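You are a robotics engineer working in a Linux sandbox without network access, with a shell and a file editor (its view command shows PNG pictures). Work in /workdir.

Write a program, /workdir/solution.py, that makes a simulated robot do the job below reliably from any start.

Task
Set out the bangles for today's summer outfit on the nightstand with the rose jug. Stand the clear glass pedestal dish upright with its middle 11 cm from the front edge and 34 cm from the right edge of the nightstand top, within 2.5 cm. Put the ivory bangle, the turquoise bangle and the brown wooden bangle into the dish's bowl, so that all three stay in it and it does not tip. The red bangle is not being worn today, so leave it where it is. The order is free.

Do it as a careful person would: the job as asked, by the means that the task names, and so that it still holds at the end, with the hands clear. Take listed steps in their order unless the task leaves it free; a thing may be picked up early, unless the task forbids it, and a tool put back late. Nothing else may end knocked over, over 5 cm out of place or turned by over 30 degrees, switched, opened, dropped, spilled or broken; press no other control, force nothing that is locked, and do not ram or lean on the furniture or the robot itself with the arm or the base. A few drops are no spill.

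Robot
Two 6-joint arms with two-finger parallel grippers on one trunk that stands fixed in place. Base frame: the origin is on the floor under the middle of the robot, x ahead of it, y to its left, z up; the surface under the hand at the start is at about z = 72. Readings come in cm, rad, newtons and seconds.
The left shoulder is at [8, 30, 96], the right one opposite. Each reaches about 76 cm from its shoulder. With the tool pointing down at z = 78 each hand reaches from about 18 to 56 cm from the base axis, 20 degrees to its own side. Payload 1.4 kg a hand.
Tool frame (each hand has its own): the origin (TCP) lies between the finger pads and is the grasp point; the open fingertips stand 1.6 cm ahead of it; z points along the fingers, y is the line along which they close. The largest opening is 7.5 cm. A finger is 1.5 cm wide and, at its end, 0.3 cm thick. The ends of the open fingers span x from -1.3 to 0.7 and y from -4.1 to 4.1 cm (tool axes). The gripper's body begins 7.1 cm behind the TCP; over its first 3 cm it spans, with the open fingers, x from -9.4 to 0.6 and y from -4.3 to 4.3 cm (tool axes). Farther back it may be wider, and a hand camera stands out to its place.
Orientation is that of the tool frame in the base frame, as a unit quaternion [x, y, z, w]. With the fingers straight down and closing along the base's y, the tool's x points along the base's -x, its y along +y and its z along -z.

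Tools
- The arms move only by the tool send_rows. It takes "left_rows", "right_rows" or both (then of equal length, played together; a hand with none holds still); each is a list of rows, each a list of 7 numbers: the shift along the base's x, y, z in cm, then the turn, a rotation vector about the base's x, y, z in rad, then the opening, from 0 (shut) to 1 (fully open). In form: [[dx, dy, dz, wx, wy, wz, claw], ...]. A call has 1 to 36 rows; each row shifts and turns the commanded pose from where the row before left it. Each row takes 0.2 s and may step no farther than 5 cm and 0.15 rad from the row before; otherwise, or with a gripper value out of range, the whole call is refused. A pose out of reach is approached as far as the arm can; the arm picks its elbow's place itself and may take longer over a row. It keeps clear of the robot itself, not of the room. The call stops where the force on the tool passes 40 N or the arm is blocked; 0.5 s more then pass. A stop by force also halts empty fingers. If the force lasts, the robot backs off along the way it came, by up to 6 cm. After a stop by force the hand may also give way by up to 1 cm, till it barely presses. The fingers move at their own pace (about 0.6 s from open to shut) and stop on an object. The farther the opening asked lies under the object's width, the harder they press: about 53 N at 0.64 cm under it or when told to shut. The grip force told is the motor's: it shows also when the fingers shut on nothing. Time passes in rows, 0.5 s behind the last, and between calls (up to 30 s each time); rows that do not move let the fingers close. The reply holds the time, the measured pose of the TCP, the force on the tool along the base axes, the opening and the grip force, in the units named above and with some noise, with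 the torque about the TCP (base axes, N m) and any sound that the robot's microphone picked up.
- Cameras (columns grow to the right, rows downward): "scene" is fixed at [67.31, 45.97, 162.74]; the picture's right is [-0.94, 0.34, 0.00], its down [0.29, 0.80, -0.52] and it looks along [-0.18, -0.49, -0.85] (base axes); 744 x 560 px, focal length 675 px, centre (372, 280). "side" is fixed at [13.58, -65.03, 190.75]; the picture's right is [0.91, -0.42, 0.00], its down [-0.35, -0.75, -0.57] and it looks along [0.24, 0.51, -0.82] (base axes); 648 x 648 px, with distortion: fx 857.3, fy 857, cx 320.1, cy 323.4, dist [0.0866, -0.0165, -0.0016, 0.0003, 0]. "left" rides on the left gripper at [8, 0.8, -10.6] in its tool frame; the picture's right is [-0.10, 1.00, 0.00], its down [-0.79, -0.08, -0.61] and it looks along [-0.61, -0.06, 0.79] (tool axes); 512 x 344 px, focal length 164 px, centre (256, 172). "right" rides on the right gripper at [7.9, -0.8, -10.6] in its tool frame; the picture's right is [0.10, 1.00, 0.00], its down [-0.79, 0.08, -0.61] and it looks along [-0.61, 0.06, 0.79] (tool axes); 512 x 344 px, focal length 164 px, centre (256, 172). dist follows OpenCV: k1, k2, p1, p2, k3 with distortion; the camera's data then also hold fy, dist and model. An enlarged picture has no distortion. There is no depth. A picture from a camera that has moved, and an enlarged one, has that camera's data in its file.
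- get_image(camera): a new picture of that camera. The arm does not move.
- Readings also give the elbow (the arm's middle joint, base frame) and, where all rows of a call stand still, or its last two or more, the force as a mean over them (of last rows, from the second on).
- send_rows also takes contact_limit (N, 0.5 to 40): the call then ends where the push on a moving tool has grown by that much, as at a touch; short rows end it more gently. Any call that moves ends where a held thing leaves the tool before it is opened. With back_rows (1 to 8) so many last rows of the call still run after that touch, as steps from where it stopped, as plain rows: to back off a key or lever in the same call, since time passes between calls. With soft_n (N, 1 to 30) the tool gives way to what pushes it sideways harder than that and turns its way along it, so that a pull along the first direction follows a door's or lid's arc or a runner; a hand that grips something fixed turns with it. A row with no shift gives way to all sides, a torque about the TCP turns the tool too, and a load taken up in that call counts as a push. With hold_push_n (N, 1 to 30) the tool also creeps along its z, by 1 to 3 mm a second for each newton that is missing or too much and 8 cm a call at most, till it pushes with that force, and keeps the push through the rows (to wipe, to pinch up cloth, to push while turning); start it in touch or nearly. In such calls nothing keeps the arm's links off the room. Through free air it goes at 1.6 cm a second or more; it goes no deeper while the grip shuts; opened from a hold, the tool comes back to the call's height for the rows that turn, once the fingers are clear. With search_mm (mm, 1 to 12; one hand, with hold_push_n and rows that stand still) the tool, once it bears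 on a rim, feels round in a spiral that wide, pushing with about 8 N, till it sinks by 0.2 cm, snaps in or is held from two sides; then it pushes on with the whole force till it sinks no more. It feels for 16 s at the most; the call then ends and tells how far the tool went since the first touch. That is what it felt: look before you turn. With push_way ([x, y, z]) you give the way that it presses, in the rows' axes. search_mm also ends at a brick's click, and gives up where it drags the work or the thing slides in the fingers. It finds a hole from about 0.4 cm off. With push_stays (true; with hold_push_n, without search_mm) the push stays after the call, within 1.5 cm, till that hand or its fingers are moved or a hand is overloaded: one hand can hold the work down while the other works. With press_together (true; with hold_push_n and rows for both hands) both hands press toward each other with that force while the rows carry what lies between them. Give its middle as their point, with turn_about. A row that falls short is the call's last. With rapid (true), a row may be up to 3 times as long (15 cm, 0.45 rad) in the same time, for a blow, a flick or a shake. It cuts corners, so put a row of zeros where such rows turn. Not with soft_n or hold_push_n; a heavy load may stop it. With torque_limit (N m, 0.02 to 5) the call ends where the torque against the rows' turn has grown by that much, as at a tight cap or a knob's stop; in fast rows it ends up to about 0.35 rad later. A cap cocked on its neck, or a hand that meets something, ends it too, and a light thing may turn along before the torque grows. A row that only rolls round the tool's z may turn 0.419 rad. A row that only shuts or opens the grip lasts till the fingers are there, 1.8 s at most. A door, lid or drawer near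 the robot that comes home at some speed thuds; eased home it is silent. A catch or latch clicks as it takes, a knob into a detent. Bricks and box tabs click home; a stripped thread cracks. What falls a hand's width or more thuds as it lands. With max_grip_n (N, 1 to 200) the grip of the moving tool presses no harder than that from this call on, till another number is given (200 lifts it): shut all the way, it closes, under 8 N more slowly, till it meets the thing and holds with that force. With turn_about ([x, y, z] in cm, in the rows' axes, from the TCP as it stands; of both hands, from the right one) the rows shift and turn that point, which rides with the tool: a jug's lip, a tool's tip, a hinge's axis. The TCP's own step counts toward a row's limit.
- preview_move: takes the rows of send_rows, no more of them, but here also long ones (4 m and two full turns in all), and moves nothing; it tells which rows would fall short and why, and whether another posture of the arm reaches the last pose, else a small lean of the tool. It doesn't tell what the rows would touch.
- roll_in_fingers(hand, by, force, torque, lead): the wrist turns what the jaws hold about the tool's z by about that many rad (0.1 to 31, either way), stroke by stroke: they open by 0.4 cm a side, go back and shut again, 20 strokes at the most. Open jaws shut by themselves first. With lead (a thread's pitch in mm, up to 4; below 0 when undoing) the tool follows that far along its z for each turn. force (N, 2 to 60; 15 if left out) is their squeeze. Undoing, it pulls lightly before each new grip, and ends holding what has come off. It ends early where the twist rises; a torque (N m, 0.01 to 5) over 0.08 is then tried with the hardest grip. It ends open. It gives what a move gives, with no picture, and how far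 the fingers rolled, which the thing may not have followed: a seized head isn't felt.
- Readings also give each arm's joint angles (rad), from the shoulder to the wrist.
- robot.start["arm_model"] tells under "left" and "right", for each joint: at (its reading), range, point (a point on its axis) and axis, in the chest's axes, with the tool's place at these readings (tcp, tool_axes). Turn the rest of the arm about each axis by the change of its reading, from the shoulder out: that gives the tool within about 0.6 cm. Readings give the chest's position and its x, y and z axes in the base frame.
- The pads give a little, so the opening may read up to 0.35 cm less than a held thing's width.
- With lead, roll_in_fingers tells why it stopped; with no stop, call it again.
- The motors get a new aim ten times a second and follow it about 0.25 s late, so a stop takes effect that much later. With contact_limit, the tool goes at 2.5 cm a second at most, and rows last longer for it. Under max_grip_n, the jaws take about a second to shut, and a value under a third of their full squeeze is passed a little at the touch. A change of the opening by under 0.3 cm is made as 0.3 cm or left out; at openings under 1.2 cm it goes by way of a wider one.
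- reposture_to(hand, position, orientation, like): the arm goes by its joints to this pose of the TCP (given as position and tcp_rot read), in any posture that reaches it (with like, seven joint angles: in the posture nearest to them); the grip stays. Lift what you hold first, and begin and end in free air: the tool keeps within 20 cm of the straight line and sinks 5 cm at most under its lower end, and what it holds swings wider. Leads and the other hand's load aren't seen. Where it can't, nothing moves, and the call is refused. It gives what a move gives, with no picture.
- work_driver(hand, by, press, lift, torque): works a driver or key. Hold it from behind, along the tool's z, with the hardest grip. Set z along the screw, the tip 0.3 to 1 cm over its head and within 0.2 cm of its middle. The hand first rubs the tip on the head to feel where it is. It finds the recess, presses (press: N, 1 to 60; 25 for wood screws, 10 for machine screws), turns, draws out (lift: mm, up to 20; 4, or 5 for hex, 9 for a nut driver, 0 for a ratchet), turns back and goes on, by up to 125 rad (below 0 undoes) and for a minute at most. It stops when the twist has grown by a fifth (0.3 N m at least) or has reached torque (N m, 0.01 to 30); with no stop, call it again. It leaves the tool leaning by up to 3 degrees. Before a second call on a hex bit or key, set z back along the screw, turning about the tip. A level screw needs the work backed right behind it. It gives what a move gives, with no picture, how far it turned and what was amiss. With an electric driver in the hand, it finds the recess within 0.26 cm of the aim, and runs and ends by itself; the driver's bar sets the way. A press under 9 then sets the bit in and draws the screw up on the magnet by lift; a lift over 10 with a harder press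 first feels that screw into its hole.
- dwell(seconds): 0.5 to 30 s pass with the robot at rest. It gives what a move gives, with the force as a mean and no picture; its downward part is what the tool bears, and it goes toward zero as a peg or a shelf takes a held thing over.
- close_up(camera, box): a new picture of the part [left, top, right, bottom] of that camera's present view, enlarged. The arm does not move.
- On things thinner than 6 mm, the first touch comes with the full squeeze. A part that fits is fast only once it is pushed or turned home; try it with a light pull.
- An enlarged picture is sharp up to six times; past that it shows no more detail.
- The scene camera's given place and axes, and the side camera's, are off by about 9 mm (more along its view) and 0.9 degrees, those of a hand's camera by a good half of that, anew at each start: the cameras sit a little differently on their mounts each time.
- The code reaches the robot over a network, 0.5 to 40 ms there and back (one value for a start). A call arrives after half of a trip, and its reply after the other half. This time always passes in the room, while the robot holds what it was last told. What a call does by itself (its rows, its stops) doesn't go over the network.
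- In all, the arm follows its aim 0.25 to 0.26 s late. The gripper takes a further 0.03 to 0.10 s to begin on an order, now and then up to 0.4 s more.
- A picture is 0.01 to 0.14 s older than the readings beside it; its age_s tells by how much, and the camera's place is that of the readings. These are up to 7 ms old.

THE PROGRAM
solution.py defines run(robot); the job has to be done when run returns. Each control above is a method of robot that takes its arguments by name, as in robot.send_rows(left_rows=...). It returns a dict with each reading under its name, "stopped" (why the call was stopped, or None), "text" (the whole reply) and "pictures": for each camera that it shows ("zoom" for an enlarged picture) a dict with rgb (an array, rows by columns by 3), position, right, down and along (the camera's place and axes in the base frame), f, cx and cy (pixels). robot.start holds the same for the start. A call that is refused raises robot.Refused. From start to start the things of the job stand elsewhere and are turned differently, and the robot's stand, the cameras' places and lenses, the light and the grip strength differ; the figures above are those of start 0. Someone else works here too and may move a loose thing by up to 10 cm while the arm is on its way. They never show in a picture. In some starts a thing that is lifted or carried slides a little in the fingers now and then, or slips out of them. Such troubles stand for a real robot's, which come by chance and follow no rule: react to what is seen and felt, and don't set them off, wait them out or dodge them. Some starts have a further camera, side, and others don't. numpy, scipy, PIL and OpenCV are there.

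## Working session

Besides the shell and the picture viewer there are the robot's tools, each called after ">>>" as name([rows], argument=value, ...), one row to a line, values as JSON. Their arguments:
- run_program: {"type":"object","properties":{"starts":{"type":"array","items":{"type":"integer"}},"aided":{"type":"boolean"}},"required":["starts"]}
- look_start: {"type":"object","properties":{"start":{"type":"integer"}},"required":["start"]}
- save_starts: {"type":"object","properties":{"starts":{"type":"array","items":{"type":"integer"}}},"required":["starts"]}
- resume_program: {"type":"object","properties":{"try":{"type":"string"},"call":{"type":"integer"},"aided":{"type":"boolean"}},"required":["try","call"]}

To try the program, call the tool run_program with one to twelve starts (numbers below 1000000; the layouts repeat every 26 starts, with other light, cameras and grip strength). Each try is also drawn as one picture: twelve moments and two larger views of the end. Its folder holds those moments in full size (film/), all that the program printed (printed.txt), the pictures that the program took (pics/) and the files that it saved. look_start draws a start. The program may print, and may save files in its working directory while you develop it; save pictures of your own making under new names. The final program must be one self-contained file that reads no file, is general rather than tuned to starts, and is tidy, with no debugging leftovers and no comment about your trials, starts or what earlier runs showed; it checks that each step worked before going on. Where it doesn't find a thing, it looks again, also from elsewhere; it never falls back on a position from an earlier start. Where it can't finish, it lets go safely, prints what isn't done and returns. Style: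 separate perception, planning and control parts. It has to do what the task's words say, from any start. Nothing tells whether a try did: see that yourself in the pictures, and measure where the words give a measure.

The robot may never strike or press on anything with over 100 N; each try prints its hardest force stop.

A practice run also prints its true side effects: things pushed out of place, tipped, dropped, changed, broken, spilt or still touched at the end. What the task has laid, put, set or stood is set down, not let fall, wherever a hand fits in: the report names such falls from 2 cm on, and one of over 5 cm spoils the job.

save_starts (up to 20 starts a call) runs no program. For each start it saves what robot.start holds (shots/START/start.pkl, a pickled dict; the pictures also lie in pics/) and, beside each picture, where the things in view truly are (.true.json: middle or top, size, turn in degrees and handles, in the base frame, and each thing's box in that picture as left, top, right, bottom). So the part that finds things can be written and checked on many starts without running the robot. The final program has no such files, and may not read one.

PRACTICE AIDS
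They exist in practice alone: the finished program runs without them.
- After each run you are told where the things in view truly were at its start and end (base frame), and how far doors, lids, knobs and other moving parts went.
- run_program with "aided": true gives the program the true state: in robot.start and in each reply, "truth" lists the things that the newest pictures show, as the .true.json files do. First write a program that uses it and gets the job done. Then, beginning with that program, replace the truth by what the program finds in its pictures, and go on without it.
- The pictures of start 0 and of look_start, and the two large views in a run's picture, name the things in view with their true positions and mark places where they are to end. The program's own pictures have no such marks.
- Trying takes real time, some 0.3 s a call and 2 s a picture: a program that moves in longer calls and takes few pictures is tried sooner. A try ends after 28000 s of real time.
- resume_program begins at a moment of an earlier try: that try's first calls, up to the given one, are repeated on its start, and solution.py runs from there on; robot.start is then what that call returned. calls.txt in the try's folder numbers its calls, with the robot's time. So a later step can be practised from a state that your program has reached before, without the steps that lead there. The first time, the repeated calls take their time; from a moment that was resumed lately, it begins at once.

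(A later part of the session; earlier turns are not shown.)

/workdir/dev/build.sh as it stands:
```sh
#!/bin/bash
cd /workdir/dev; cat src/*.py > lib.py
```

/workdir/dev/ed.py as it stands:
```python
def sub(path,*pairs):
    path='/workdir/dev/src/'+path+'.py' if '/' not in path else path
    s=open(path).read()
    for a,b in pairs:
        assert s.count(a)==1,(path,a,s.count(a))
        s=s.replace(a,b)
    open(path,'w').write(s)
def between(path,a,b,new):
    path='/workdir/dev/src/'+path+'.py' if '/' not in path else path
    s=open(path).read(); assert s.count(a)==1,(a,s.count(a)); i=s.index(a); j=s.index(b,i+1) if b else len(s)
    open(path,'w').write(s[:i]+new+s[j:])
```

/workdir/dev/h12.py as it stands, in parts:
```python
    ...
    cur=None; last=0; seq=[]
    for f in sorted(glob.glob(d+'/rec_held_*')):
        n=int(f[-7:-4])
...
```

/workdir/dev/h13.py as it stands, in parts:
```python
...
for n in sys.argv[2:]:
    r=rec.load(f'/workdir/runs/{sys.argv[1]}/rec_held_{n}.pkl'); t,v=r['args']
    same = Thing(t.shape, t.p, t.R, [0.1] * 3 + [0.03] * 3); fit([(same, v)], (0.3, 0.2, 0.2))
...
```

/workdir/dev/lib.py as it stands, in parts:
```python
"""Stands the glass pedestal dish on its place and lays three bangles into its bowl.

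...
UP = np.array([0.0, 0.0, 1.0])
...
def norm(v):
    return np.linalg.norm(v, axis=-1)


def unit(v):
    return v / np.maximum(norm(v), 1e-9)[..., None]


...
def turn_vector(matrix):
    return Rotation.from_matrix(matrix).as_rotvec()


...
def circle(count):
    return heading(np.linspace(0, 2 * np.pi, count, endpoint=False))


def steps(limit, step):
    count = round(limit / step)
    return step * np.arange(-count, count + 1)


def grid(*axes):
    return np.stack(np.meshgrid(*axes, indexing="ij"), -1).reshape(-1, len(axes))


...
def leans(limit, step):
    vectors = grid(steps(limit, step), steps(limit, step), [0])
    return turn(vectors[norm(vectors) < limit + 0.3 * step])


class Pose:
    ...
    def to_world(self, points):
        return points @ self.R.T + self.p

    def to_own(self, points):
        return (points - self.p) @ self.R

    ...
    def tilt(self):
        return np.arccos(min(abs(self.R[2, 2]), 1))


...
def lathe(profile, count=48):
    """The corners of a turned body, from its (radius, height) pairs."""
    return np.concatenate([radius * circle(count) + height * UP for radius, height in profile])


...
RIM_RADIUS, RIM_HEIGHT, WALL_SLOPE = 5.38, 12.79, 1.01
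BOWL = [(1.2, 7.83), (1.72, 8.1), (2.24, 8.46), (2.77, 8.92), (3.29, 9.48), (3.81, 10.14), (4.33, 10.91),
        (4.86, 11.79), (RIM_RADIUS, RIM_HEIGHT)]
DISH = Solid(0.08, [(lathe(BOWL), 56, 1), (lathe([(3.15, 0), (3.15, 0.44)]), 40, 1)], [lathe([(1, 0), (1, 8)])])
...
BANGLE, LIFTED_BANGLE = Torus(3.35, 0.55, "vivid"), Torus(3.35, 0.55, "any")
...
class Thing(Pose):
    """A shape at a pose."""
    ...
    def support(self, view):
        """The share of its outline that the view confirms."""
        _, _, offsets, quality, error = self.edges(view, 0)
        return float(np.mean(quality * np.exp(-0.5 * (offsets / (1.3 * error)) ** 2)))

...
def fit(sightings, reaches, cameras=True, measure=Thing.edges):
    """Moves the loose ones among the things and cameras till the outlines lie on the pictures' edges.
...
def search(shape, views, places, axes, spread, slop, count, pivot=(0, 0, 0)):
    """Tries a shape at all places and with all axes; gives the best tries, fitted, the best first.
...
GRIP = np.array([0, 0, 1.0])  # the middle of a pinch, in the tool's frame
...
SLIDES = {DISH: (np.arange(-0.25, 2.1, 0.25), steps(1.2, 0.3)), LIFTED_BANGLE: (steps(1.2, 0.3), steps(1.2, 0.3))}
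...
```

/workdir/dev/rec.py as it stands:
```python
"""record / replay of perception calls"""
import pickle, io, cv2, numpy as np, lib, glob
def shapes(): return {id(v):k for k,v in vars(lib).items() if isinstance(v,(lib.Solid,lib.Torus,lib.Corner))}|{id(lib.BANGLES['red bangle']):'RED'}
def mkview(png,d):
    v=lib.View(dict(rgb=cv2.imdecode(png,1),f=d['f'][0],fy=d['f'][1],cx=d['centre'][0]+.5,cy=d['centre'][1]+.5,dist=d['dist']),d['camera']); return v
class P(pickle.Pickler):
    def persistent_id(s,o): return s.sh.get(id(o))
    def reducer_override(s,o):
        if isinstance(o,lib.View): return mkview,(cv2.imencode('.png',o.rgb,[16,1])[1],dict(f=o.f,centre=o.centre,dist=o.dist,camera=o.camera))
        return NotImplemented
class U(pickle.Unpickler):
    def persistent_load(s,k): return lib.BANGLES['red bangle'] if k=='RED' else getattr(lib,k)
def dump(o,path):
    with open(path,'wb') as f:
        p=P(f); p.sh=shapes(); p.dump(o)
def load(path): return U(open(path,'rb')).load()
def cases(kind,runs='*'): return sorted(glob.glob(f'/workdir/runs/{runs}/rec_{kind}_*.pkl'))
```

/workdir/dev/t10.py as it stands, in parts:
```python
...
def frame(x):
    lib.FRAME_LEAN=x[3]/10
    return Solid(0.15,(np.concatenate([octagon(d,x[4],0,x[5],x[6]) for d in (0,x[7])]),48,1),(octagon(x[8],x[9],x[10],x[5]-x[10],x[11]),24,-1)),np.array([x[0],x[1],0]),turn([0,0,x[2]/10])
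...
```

View /workdir/dev/v.jpg

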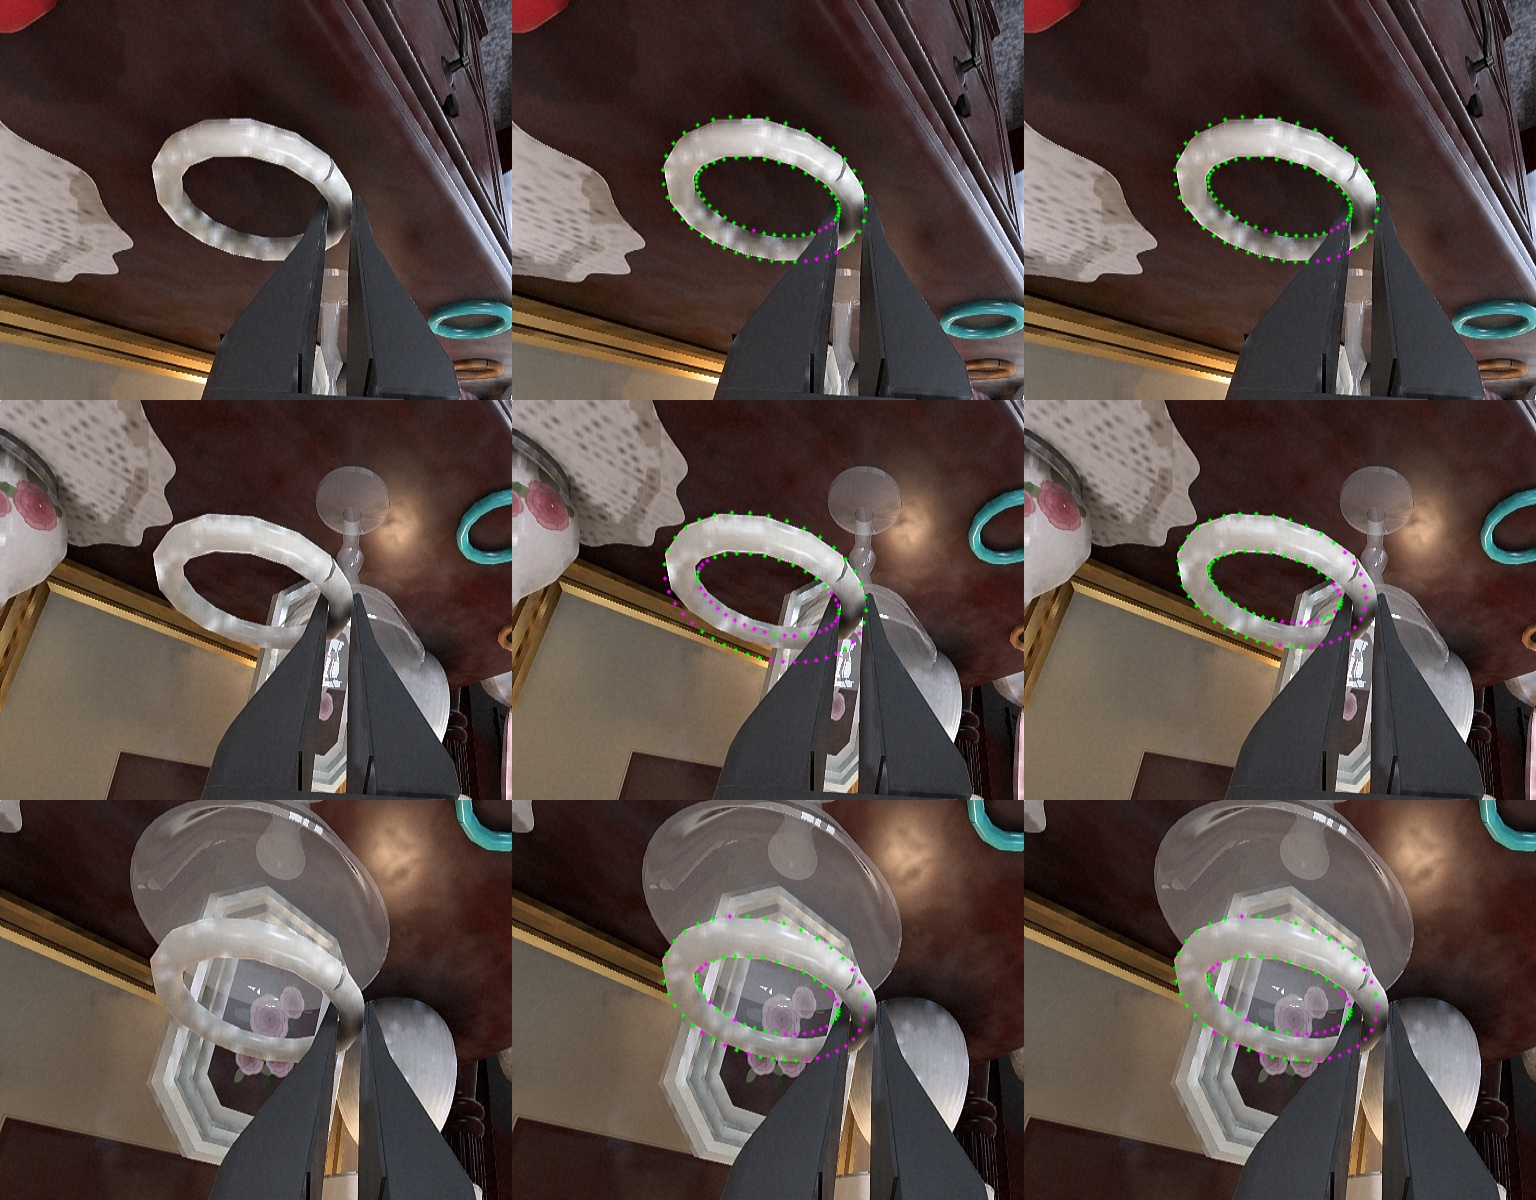

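```bash
cd /workdir/dev; cat > h14.py <<'E'
# chained replay of the rings' held looks, against the truth, for variants of find_held
import rec, lib, numpy as np, sys, glob, pickle, time
from lib import *
np.set_printoptions(precision=2,suppress=True,linewidth=200)
def variant(count=3, fine=0.12, spread=(0.5,0.5,0.5), centre=False, across_lim=0.3, slack=0.4):
    def f(thing, view):
        same = Thing(thing.shape, thing.p, thing.R, [0.1] * 3 + [0.03] * 3)
        fit([(same, view)], (0.3, 0.2, 0.2))
        merits, pivot = {same: same.support(view)}, thing.to_own(GRIP)
        if centre:
            pivot = BANGLE.radius*unit(pivot*[1,1,0])
        down, across = unit(-thing.R[:, 2] * [1, 0, 1]), [0, 1, 0]
        places = GRIP + grid(*SLIDES[thing.shape], steps(across_lim, 0.3)) @ [down, np.cross(down, across), across]
        for axes in (thing.R @ leans(0.12, fine), thing.R @ leans(0.6, 0.12)):
            for slid in search(thing.shape, [view], places, axes, list(spread) + [0.1] * 3, 0.2, count, pivot):
                if norm(slid.to_world(pivot) - places).min() < slack:
                    merits[slid] = slid.support(view) / (1.15 + 0.75 * norm(turn_vector(slid.R @ same.R.T)))
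        return max(merits, key=merits.get)
    return f
V={'now':variant(),'fine':variant(fine=0.06),'centre':variant(centre=True,across_lim=0,spread=(0.5,0.15,0.5)),'both':variant(fine=0.06,centre=True,across_lim=0,spread=(0.5,0.15,0.5))}
out=[]
for d in sorted(sum((glob.glob('/workdir/runs/'+g) for g in sys.argv[2:]),[]))[int(sys.argv[1])::2]:
    cur={}; last=0; name=None
    for f in sorted(glob.glob(d+'/rec_held_*')):
        n=int(f[-7:-4]); r=rec.load(f); t,v=r['args']
        if t.shape is DISH or r['name'] not in r['truth']: continue
        fresh=n-last>15 or r['name']!=name; last=n; name=r['name']
        T=r['truth'][name]; row={}
        for k,fn in V.items():
            cur[k]=fn(t if fresh else cur[k],v); w=r['tool']@cur[k]
            row[k]=np.r_[w.p-T['centre'],np.degrees(w.tilt())-T['tilt'],cur[k].support(v),cur[k].p]
        out.append((f[14:-4].replace('rec_held_',''),fresh,row))
        pickle.dump(out,open(f'h14_{sys.argv[1]}.pkl','wb'))
E
(OMP_NUM_THREADS=1 timeout 560 python h14.py 0 '02[4-8]_*' > o0.txt 2>&1 &); OMP_NUM_THREADS=1 timeout 560 python h14.py 1 '02[4-8]_*' > o1.txt 2>&1; sleep 8; cat o0.txt o1.txt
cat > h15.py <<'E'
import pickle, numpy as np
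np.set_printoptions(precision=2,suppress=True,linewidth=220)
out=pickle.load(open('h14_0.pkl','rb'))+pickle.load(open('h14_1.pkl','rb')); print(len(out))
for k in out[0][2]:
    a=np.array([r[k] for _,_,r in out]); print(k,'xy',np.percentile(np.hypot(a[:,0],a[:,1]),[50,90,99,100]),'z',np.percentile(a[:,2],[0,1,50,99,100]),'tilt',np.percentile(abs(a[:,3]),[50,90,99,100]),'sup',np.percentile(a[:,4],[0,5,50]),'|y|',np.percentile(abs(a[:,6]),[0,5,50,95,100]))
for f,fresh,r in out:
    ps=np.array([v[:3] for v in r.values()])
    if np.ptp(ps,axis=0).max()>0.4: print(f,fresh,*[f'{k}{v[:5]}' for k,v in r.items()])
E
python h15.py
```

```text
350
now xy [0.34 0.7  1.24 2.18] z [-0.75 -0.67  0.01  0.35  0.43] tilt [0.47 1.23 2.29 2.62] sup [0.39 0.5  0.58] |y| [3.21 3.27 3.35 3.48 3.82]
fine xy [0.34 0.78 1.27 2.18] z [-0.75 -0.67  0.01  0.35  0.43] tilt [0.47 1.25 2.29 2.62] sup [0.39 0.5  0.58] |y| [3.21 3.27 3.35 3.51 3.84]
centre xy [0.31 0.59 1.31 1.39] z [-0.23 -0.2   0.01  0.35  0.43] tilt [0.45 1.09 1.79 2.01] sup [0.39 0.5  0.57] |y| [3.18 3.27 3.34 3.44 3.52]
both xy [0.32 0.61 1.31 1.39] z [-0.35 -0.21  0.01  0.35  0.43] tilt [0.46 1.12 1.79 2.03] sup [0.39 0.5  0.58] |y| [3.21 3.27 3.35 3.44 3.49]
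025_start20/249 True now[-0.22 -0.7   0.23  0.    0.56] fine[ 0.19 -1.07 -0.02  1.35  0.49] centre[-0.24 -0.68  0.23 -0.05  0.55] both[-0.24 -0.68  0.23 -0.05  0.55]
025_start20/253 False now[-0.04 -0.42 -0.08  1.    0.46] fine[ 0.14 -0.89 -0.25  1.21  0.54] centre[-0.06 -0.4  -0.08  0.85  0.46] both[-0.06 -0.4  -0.08  0.85  0.46]
027_start124/231 True now[ 0.67 -0.49  0.17  1.45  0.57] fine[ 0.67 -0.49  0.17  1.45  0.57] centre[ 0.14 -0.11  0.35  1.13  0.49] both[ 0.62 -0.45  0.19  1.26  0.57]
027_start124/235 False now[ 0.43 -0.74 -0.1  -1.25  0.53] fine[ 0.43 -0.74 -0.1  -1.25  0.53] centre[ 0.2  -0.15  0.08 -0.01  0.47] both[ 0.4  -0.69 -0.08 -1.12  0.53]
027_start124/239 False now[ 0.43 -0.66 -0.16 -0.5   0.54] fine[ 0.43 -0.66 -0.16 -0.5   0.54] centre[ 0.22 -0.12  0.04 -0.02  0.47] both[ 0.41 -0.63 -0.15 -0.55  0.53]
027_start124/243 False now[ 0.43 -0.65 -0.1  -0.81  0.54] fine[ 0.43 -0.65 -0.1  -0.81  0.54] centre[ 0.23 -0.13  0.07 -0.38  0.46] both[ 0.42 -0.63 -0.1  -0.84  0.54]
028_start114/208 False now[ 1.23 -0.06 -0.71 -2.22  0.64] fine[ 1.23 -0.06 -0.71 -2.22  0.64] centre[ 0.35 -0.21 -0.11  0.2   0.66] both[ 0.35 -0.21 -0.11  0.2   0.66]
028_start114/212 False now[ 1.25 -0.05 -0.75 -2.55  0.49] fine[ 1.25 -0.05 -0.75 -2.55  0.49] centre[ 0.37 -0.19 -0.13 -0.99  0.54] both[ 0.37 -0.19 -0.13 -0.99  0.54]
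028_start114/216 False now[ 1.22 -0.05 -0.68 -2.11  0.48] fine[ 1.22 -0.05 -0.68 -2.11  0.48] centre[ 0.33 -0.18 -0.07 -0.43  0.5 ] both[ 0.33 -0.18 -0.07 -0.43  0.5 ]
024_start20/316 True now[-0.5   0.    0.35  1.18  0.45] fine[-0.5   0.    0.35  1.18  0.45] centre[-0.06 -0.1   0.26  0.7   0.55] both[-0.5   0.    0.35  1.18  0.45]
026_start72/266 True now[ 0.58  0.02 -0.13  2.09  0.67] fine[ 0.16 -0.07  0.17  0.57  0.68] centre[ 0.03 -0.11  0.25  0.53  0.66] both[ 0.09 -0.09  0.21  0.52  0.68]
026_start72/270 False now[ 0.51 -0.01 -0.34  0.66  0.58] fine[ 0.18 -0.06 -0.1  -0.28  0.59] centre[ 0.07 -0.08 -0.03 -0.16  0.56] both[ 0.13 -0.07 -0.07 -0.3   0.58]
027_start121/259 False now[ 0.22 -0.33 -0.09 -0.45  0.48] fine[ 0.68 -1.08 -0.49  0.24  0.59] centre[ 0.2  -0.3  -0.08 -0.49  0.47] both[ 0.22 -0.33 -0.09 -0.46  0.48]
027_start123/211 False now[ 2.17  0.12 -0.69  2.45  0.62] fine[ 2.17  0.12 -0.69  2.45  0.62] centre[ 1.31  0.03 -0.08 -0.16  0.51] both[ 1.31  0.03 -0.08 -0.16  0.51]
027_start123/217 False now[ 2.05  0.11 -0.66 -2.36  0.58] fine[ 2.05  0.11 -0.66 -2.36  0.58] centre[ 1.22  0.   -0.03 -1.23  0.55] both[ 1.22  0.   -0.03 -1.23  0.55]
028_start142/208 False now[ 0.46 -0.69 -0.36 -0.71  0.59] fine[ 0.49 -0.71 -0.37 -0.64  0.59] centre[ 0.2  -0.14 -0.06 -1.5   0.5 ] both[ 0.19 -0.12 -0.05 -1.59  0.5 ]
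028_start142/212 False now[ 0.54 -0.68 -0.44 -1.3   0.58] fine[ 0.55 -0.71 -0.45 -1.34  0.59] centre[ 0.28 -0.15 -0.11 -0.79  0.54] both[ 0.27 -0.14 -0.11 -0.76  0.54]
```

```bash
cd /workdir/dev; cat > h16.py <<'E'
import rec, lib, numpy as np, sys, glob, pickle, time
from lib import *
np.set_printoptions(precision=2,suppress=True,linewidth=200)
WALL=lathe([(np.interp(z,*np.array(BOWL).T[::-1])-0.15,z) for z in np.arange(10,RIM_HEIGHT,0.1)],360)
def variant(count=3, fine=0.12, spread=(0.5,0.5,0.5), centre=False, across_lim=0.3, slack=0.4):
    def f(thing, view):
        same = Thing(thing.shape, thing.p, thing.R, [0.1] * 3 + [0.03] * 3)
        fit([(same, view)], (0.3, 0.2, 0.2))
        merits, pivot = {same: same.support(view)}, thing.to_own(GRIP)
        if centre:
            pivot = WALL[norm(WALL-pivot).argmin()]
        down, across = unit(-thing.R[:, 2] * [1, 0, 1]), [0, 1, 0]
        places = GRIP + grid(*SLIDES[thing.shape], steps(across_lim, 0.3)) @ [down, np.cross(down, across), across]
        for axes in (thing.R @ leans(0.12, fine), thing.R @ leans(0.6, 0.12)):
            for slid in search(thing.shape, [view], places, axes, list(spread) + [0.1] * 3, 0.2, count, pivot):
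                if norm(slid.to_world(pivot) - places).min() < slack:
                    merits[slid] = slid.support(view) / (1.15 + 0.75 * norm(turn_vector(slid.R @ same.R.T)))
        return max(merits, key=merits.get)
    return f
V={'now':variant(),'centre':variant(centre=True,across_lim=0),'tight':variant(centre=True,across_lim=0,spread=(0.5,0.15,0.5)),'centre3':variant(centre=True)}
out=[]
for d in sorted(sum((glob.glob('/workdir/runs/'+g) for g in sys.argv[2:]),[]))[int(sys.argv[1])::2]:
    cur={}; last=0
    for f in sorted(glob.glob(d+'/rec_held_*')):
        n=int(f[-7:-4])
        if n>200: break
        r=rec.load(f); t,v=r['args']
        if t.shape is not DISH: continue
        fresh=n-last>15; last=n
        T=r['truth']['glass pedestal dish']; row={}
        for k,fn in V.items():
            cur[k]=fn(t if fresh else cur[k],v); w=r['tool']@cur[k]
            y=cur[k].to_world(WALL[norm(WALL-cur[k].to_own(GRIP)).argmin()])[1]
            row[k]=np.r_[w.to_world(6.4*UP)-T['centre'],np.degrees(w.tilt())-T['tilt'],cur[k].support(v),0,y,0]
        out.append((f[14:-4].replace('rec_held_',''),fresh,row))
        pickle.dump(out,open(f'h14_{sys.argv[1]}.pkl','wb'))
E
(OMP_NUM_THREADS=1 timeout 560 python h16.py 0 '02[2-8]_*' '019_*' '017_*' > o0.txt 2>&1 &); OMP_NUM_THREADS=1 timeout 560 python h16.py 1 '02[2-8]_*' '019_*' '017_*' > o1.txt 2>&1; sleep 12; cat o0.txt o1.txt; python h15.py | cut -c1-230
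```

```text
427
now xy [0.34 0.71 1.01 1.12] z [-0.5  -0.29  0.01  0.64  0.85] tilt [0.54 1.59 3.65 5.13] sup [0.32 0.43 0.54] |y| [0.   0.02 0.1  0.16 0.59]
centre xy [0.33 0.65 1.   1.12] z [-0.5  -0.28  0.01  0.37  0.73] tilt [0.52 1.43 2.79 5.18] sup [0.34 0.43 0.54] |y| [0.   0.02 0.1  0.15 0.18]
tight xy [0.34 0.64 1.   1.13] z [-0.5  -0.3   0.01  0.36  0.46] tilt [0.53 1.42 2.61 4.82] sup [0.33 0.42 0.55] |y| [0.   0.03 0.1  0.15 0.18]
centre3 xy [0.34 0.65 1.01 1.12] z [-0.5  -0.26  0.01  0.37  0.79] tilt [0.53 1.43 2.9  5.18] sup [0.37 0.43 0.55] |y| [0.   0.03 0.1  0.16 0.44]
023_start109/052 True now[ 0.44 -0.23  0.14  0.16  0.5 ] centre[-0.35  0.04  0.18  0.46  0.49] tight[-0.35  0.04  0.18  0.48  0.49] centre3[-0.35  0.04  0.18  0.46  0.49]
023_start109/055 False now[ 0.47 -0.61 -0.3   3.66  0.5 ] centre[-0.25 -0.43 -0.18  0.24  0.54] tight[-0.25 -0.43 -0.18  0.24  0.54] centre3[-0.25 -0.43 -0.18  0.24  0.54]
023_start109/058 False now[ 0.85 -0.64 -0.29  2.78  0.49] centre[ 0.11 -0.46 -0.16 -0.08  0.52] tight[ 0.11 -0.46 -0.16 -0.07  0.52] centre3[ 0.11 -0.46 -0.16 -0.08  0.52]
023_start109/061 False now[ 0.46 -0.27 -0.19  3.74  0.5 ] centre[-0.27 -0.13 -0.05  0.69  0.46] tight[-0.27 -0.12 -0.05  0.67  0.46] centre3[-0.27 -0.13 -0.05  0.69  0.46]
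023_start109/064 False now[ 0.61 -0.29 -0.25  2.58  0.46] centre[-0.18 -0.15 -0.09 -0.28  0.46] tight[-0.18 -0.15 -0.09 -0.28  0.46] centre3[-0.18 -0.15 -0.09 -0.28  0.46]
023_start109/067 False now[ 0.56 -0.19 -0.14  1.67  0.53] centre[-0.28 -0.08  0.02 -1.21  0.58] tight[-0.28 -0.08  0.02 -1.21  0.58] centre3[-0.28 -0.08  0.02 -1.21  0.58]
023_start109/070 False now[ 0.57 -0.06 -0.06  0.84  0.6 ] centre[-0.24 -0.01  0.11 -1.01  0.62] tight[-0.24 -0.01  0.11 -1.01  0.62] centre3[-0.24 -0.01  0.11 -1.01  0.62]
023_start113/056 False now[-0.75 -0.2   0.14  0.62  0.59] centre[-0.35 -0.31  0.05 -2.61  0.45] tight[-0.35 -0.31  0.05 -2.61  0.45] centre3[-0.35 -0.31  0.05 -2.61  0.45]
024_start20/053 True now[-0.14 -0.28  0.1  -0.99  0.39] centre[-0.66  0.01  0.21 -0.22  0.49] tight[-0.54 -0.13  0.32 -1.31  0.47] centre3[-0.66  0.01  0.21 -0.22  0.49]
024_start20/056 False now[-0.12 -0.69 -0.2  -3.46  0.48] centre[-0.57 -0.45 -0.26 -0.91  0.55] tight[-0.51 -0.52 -0.16 -2.15  0.52] centre3[-0.57 -0.45 -0.26 -0.91  0.55]
024_start20/059 False now[ 0.25 -0.76 -0.18 -3.18  0.47] centre[-0.2  -0.51 -0.26 -1.09  0.56] tight[-0.22 -0.5  -0.24 -1.25  0.56] centre3[-0.2  -0.51 -0.26 -1.09  0.56]
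024_start20/063 False now[ 0.33 -0.72 -0.05 -2.65  0.43] centre[-0.05 -0.51 -0.2   0.45  0.43] tight[-0.07 -0.5  -0.19  0.4   0.45] centre3[-0.05 -0.51 -0.2   0.45  0.43]
025_start46/059 True now[-0.11 -0.4   0.65  2.96  0.49] centre[-0.04 -0.23  0.16 -0.42  0.4 ] tight[-0.04 -0.23  0.16 -0.42  0.4 ] centre3[-0.04 -0.23  0.16 -0.42  0.4 ]
025_start46/063 False now[-1.04 -0.38  0.85  3.64  0.37] centre[-0.27 -0.27 -0.14 -0.05  0.43] tight[-0.27 -0.27 -0.14 -0.05  0.43] centre3[-0.26 -0.27 -0.15 -0.02  0.43]
025_start46/078 False now[-0.79 -0.52  0.34 -1.7   0.44] centre[-0.38 -0.48  0.   -1.66  0.49] tight[-0.38 -0.48  0.   -1.66  0.49] centre3[-0.38 -0.48  0.   -1.66  0.49]
025_start46/081 False now[ 0.24 -0.23  0.01  0.25  0.44] centre[-0.37 -0.15  0.15 -1.29  0.4 ] tight[-0.37 -0.15  0.15 -1.29  0.4 ] centre3[-0.37 -0.15  0.15 -1.29  0.41]
027_start142/062 False now[ 0.35 -0.04  0.31 -0.38  0.47] centre[-0.01 -0.28  0.14 -1.17  0.35] tight[-0.02 -0.3   0.14 -1.28  0.33] centre3[ 1.02 -0.28  0.1   2.54  0.43]
027_start142/067 False now[ 0.2   0.02  0.28 -0.48  0.5 ] centre[ 0.17 -0.09  0.15 -0.36  0.47] tight[-0.34  0.28 -0.28  4.82  0.37] centre3[ 0.26  0.04  0.25 -0.57  0.5 ]
022_start104/102 True now[-0.2   0.06  0.15  0.68  0.36] centre[-0.25  0.    0.31 -0.42  0.36] tight[-0.25 -0.02  0.31 -0.52  0.36] centre3[-0.6   0.18  0.79 -1.54  0.37]
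023_start110/052 True now[ 0.59 -0.56  0.72  5.13  0.43] centre[ 0.6  -0.55  0.73  5.18  0.44] tight[-0.04 -0.    0.35  0.19  0.43] centre3[ 0.6  -0.55  0.73  5.18  0.44]
023_start110/055 False now[ 0.5  -0.69  0.4   3.67  0.39] centre[ 0.5  -0.68  0.4   3.7   0.39] tight[-0.14 -0.18  0.06 -1.33  0.45] centre3[ 0.5  -0.68  0.4   3.7   0.39]
023_start110/058 False now[ 0.6  -0.73  0.42 -0.45  0.32] centre[ 0.01 -0.41  0.28 -4.01  0.42] tight[-0.09 -0.24  0.02 -1.39  0.43] centre3[ 0.01 -0.41  0.28 -4.01  0.42]
```

```bash
cd /workdir/dev; cp -r src src_v6; python - <<'E'
from ed import *
between('d_fit',"GRIP = np.array([0, 0, 1.0])",None,'''GRIP = np.array([0, 0, 1.0])  # the middle of a pinch, in the tool's frame
# For each held shape: the middle of its band or wall, and how far that can slide down between the pads.
CORES = {LIFTED_BANGLE: BANGLE.radius * circle(360),
         DISH: lathe(np.linspace(BOWL[-3], BOWL[-1], 20) - [0.15, 0], 360)}
SLIDES = {LIFTED_BANGLE: steps(1.2, 0.3), DISH: np.arange(-0.25, 2.1, 0.25)}


def find_held(thing, view):
    """A held thing as it now sits in the fingers. It and the view's camera are in the tool's frame.

    A ring that is tipped the other way looks much the same, so a larger turn needs clearer evidence.
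    """
    same = Thing(thing.shape, thing.p, thing.R, [0.1] * 3 + [0.03] * 3)
    fit([(same, view)], (0.3, 0.2, 0.2))
    merits, core = {same: same.support(view)}, CORES[thing.shape]
    pivot, down = core[norm(core - thing.to_own(GRIP)).argmin()], unit(-thing.R[:, 2] * [1, 0, 1])
    places = GRIP + grid(SLIDES[thing.shape], steps(1.2, 0.3)) @ [down, np.cross(down, [0, 1, 0])]
    for axes in (thing.R @ leans(limit, 0.12) for limit in (0.12, 0.6)):
        for slid in search(thing.shape, [view], places, axes, [0.5, 0.15, 0.5] + [0.1] * 3, 0.2, 3, pivot):
            if norm(slid.to_world(pivot) - places).min() < 0.4:
                merits[slid] = slid.support(view) / (1.15 + 0.75 * norm(turn_vector(slid.R @ same.R.T)))
    return max(merits, key=merits.get)


''')
E
sh build.sh; python -c "import lib, dbg"; awk 'length>120' lib.py
(OMP_NUM_THREADS=1 timeout 500 python h12.py 0 '02[2-8]_*' '019_*' '017_*' > o0.txt 2>&1 &); OMP_NUM_THREADS=1 timeout 500 python h12.py 1 '02[2-8]_*' '019_*' '017_*' > o1.txt 2>&1; sleep 10; echo "xyerr zerr tilterr support slide up gripz lean gapdrop"; cat o0.txt o1.txt
```

```text
xyerr zerr tilterr support slide up gripz lean gapdrop
025_start46/063 [ 0.38 -0.14 -0.05  0.43  0.67  0.49 12.1   0.66  0.09]
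025_start46/067 [ 0.59  0.37  1.74  0.38  0.74  0.5  12.1   0.5   0.12]
025_start46/070 [ 0.59  0.29 -1.43  0.39  0.73  0.5  12.11  0.62  0.12]
025_start46/074 [ 0.56 -0.03 -1.27  0.51  0.86  0.61 12.22  0.56  0.12]
025_start46/078 [ 0.61  0.   -1.66  0.49  0.87  0.62 12.23  0.6   0.12]
025_start46/081 [ 0.4   0.15 -1.29  0.4   0.9   0.63 12.23  0.87  0.12]
027_start142/057 [ 0.17  0.15  1.17  0.49  1.53  1.26 12.87  2.07  0.14]
027_start142/062 [ 0.31  0.14 -1.3   0.33  1.49  1.19 12.81  1.39  0.14]
027_start142/067 [ 0.4  -0.29  4.81  0.38  2.27  1.73 13.35  7.08  0.17]
027_start142/072 [ 0.38 -0.3   3.65  0.54  1.82  1.46 13.08 16.74  0.19]
027_start142/075 [ 0.17 -0.3   2.51  0.63  1.74  1.18 12.79 31.16  0.19]
027_start142/082 [ 0.09 -0.2   0.4   0.68  2.3   1.1  12.72 36.2   0.19]
028_start46/060 [ 0.73 -0.5   1.32  0.45  0.41 -0.11 11.47  1.38  0.  ]
214
[[ 0.06 -0.33 -2.14  0.38  0.08 -0.57 11.01  0.53  0.  ]
 [ 0.15 -0.2  -1.42  0.45  0.25 -0.17 11.41  0.86  0.  ]
 [ 0.34 -0.01 -0.23  0.54  0.58 -0.09 11.52  2.25  0.  ]
 [ 0.67  0.17  0.95  0.67  0.87  0.05 11.72  3.9   0.  ]
 [ 1.01  0.34  3.64  0.69  1.81  1.25 12.87 15.48  0.19]]
017_start7/071 [ 0.12  0.1  -1.85  0.58  0.38 -0.03 11.57  4.53  0.08]
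017_start7/074 [ 0.02  0.14 -0.84  0.57  0.52 -0.01 11.59  5.37  0.08]
022_start104/102 [ 0.37 -0.34  0.56  0.35  0.88  0.44 12.16  3.46  0.  ]
023_start114/059 [ 0.49  0.35 -0.85  0.53  1.61  1.28 12.94  2.42  0.16]
023_start114/062 [ 0.32 -0.11 -0.27  0.41  1.63  1.25 12.92  2.53  0.12]
023_start114/066 [ 0.33 -0.14 -0.73  0.43  1.61  1.24 12.9   2.98  0.12]
023_start114/070 [ 0.39 -0.11 -0.01  0.47  1.59  1.17 12.83  3.34  0.12]
023_start114/075 [ 0.28  0.05 -0.59  0.41  1.59  1.13 12.79  3.43  0.12]
024_start21/067 [ 0.37 -0.02 -0.31  0.53  0.14  0.01 11.55  1.37  0.11]
024_start21/070 [ 0.42  0.14 -1.04  0.72  0.57  0.44 11.98  1.41  0.11]
024_start21/073 [ 0.37  0.17 -1.73  0.69  0.54  0.46 12.    1.49  0.11]
027_start120/059 [ 0.26  0.67  0.46  0.41  1.26 -0.5  10.92  5.81  0.  ]
028_start114/066 [ 0.93  0.07  1.13  0.48  1.42  1.21 12.8   1.8   0.12]
028_start20/072 [ 0.38 -0.21 -0.3   0.53  1.05  0.71 12.34  3.61  0.04]
213
[[ 0.04 -0.22 -1.9   0.36  0.14 -0.23 11.3   0.75  0.  ]
 [ 0.14 -0.12 -1.17  0.46  0.32 -0.16 11.43  2.08  0.  ]
 [ 0.33  0.   -0.3   0.55  0.69 -0.06 11.56  2.89  0.  ]
 [ 0.63  0.17  0.64  0.65  0.94  0.08 11.78  4.16  0.  ]
 [ 0.95  0.39  1.49  0.74  1.6   1.24 12.89  5.36  0.12]]
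```

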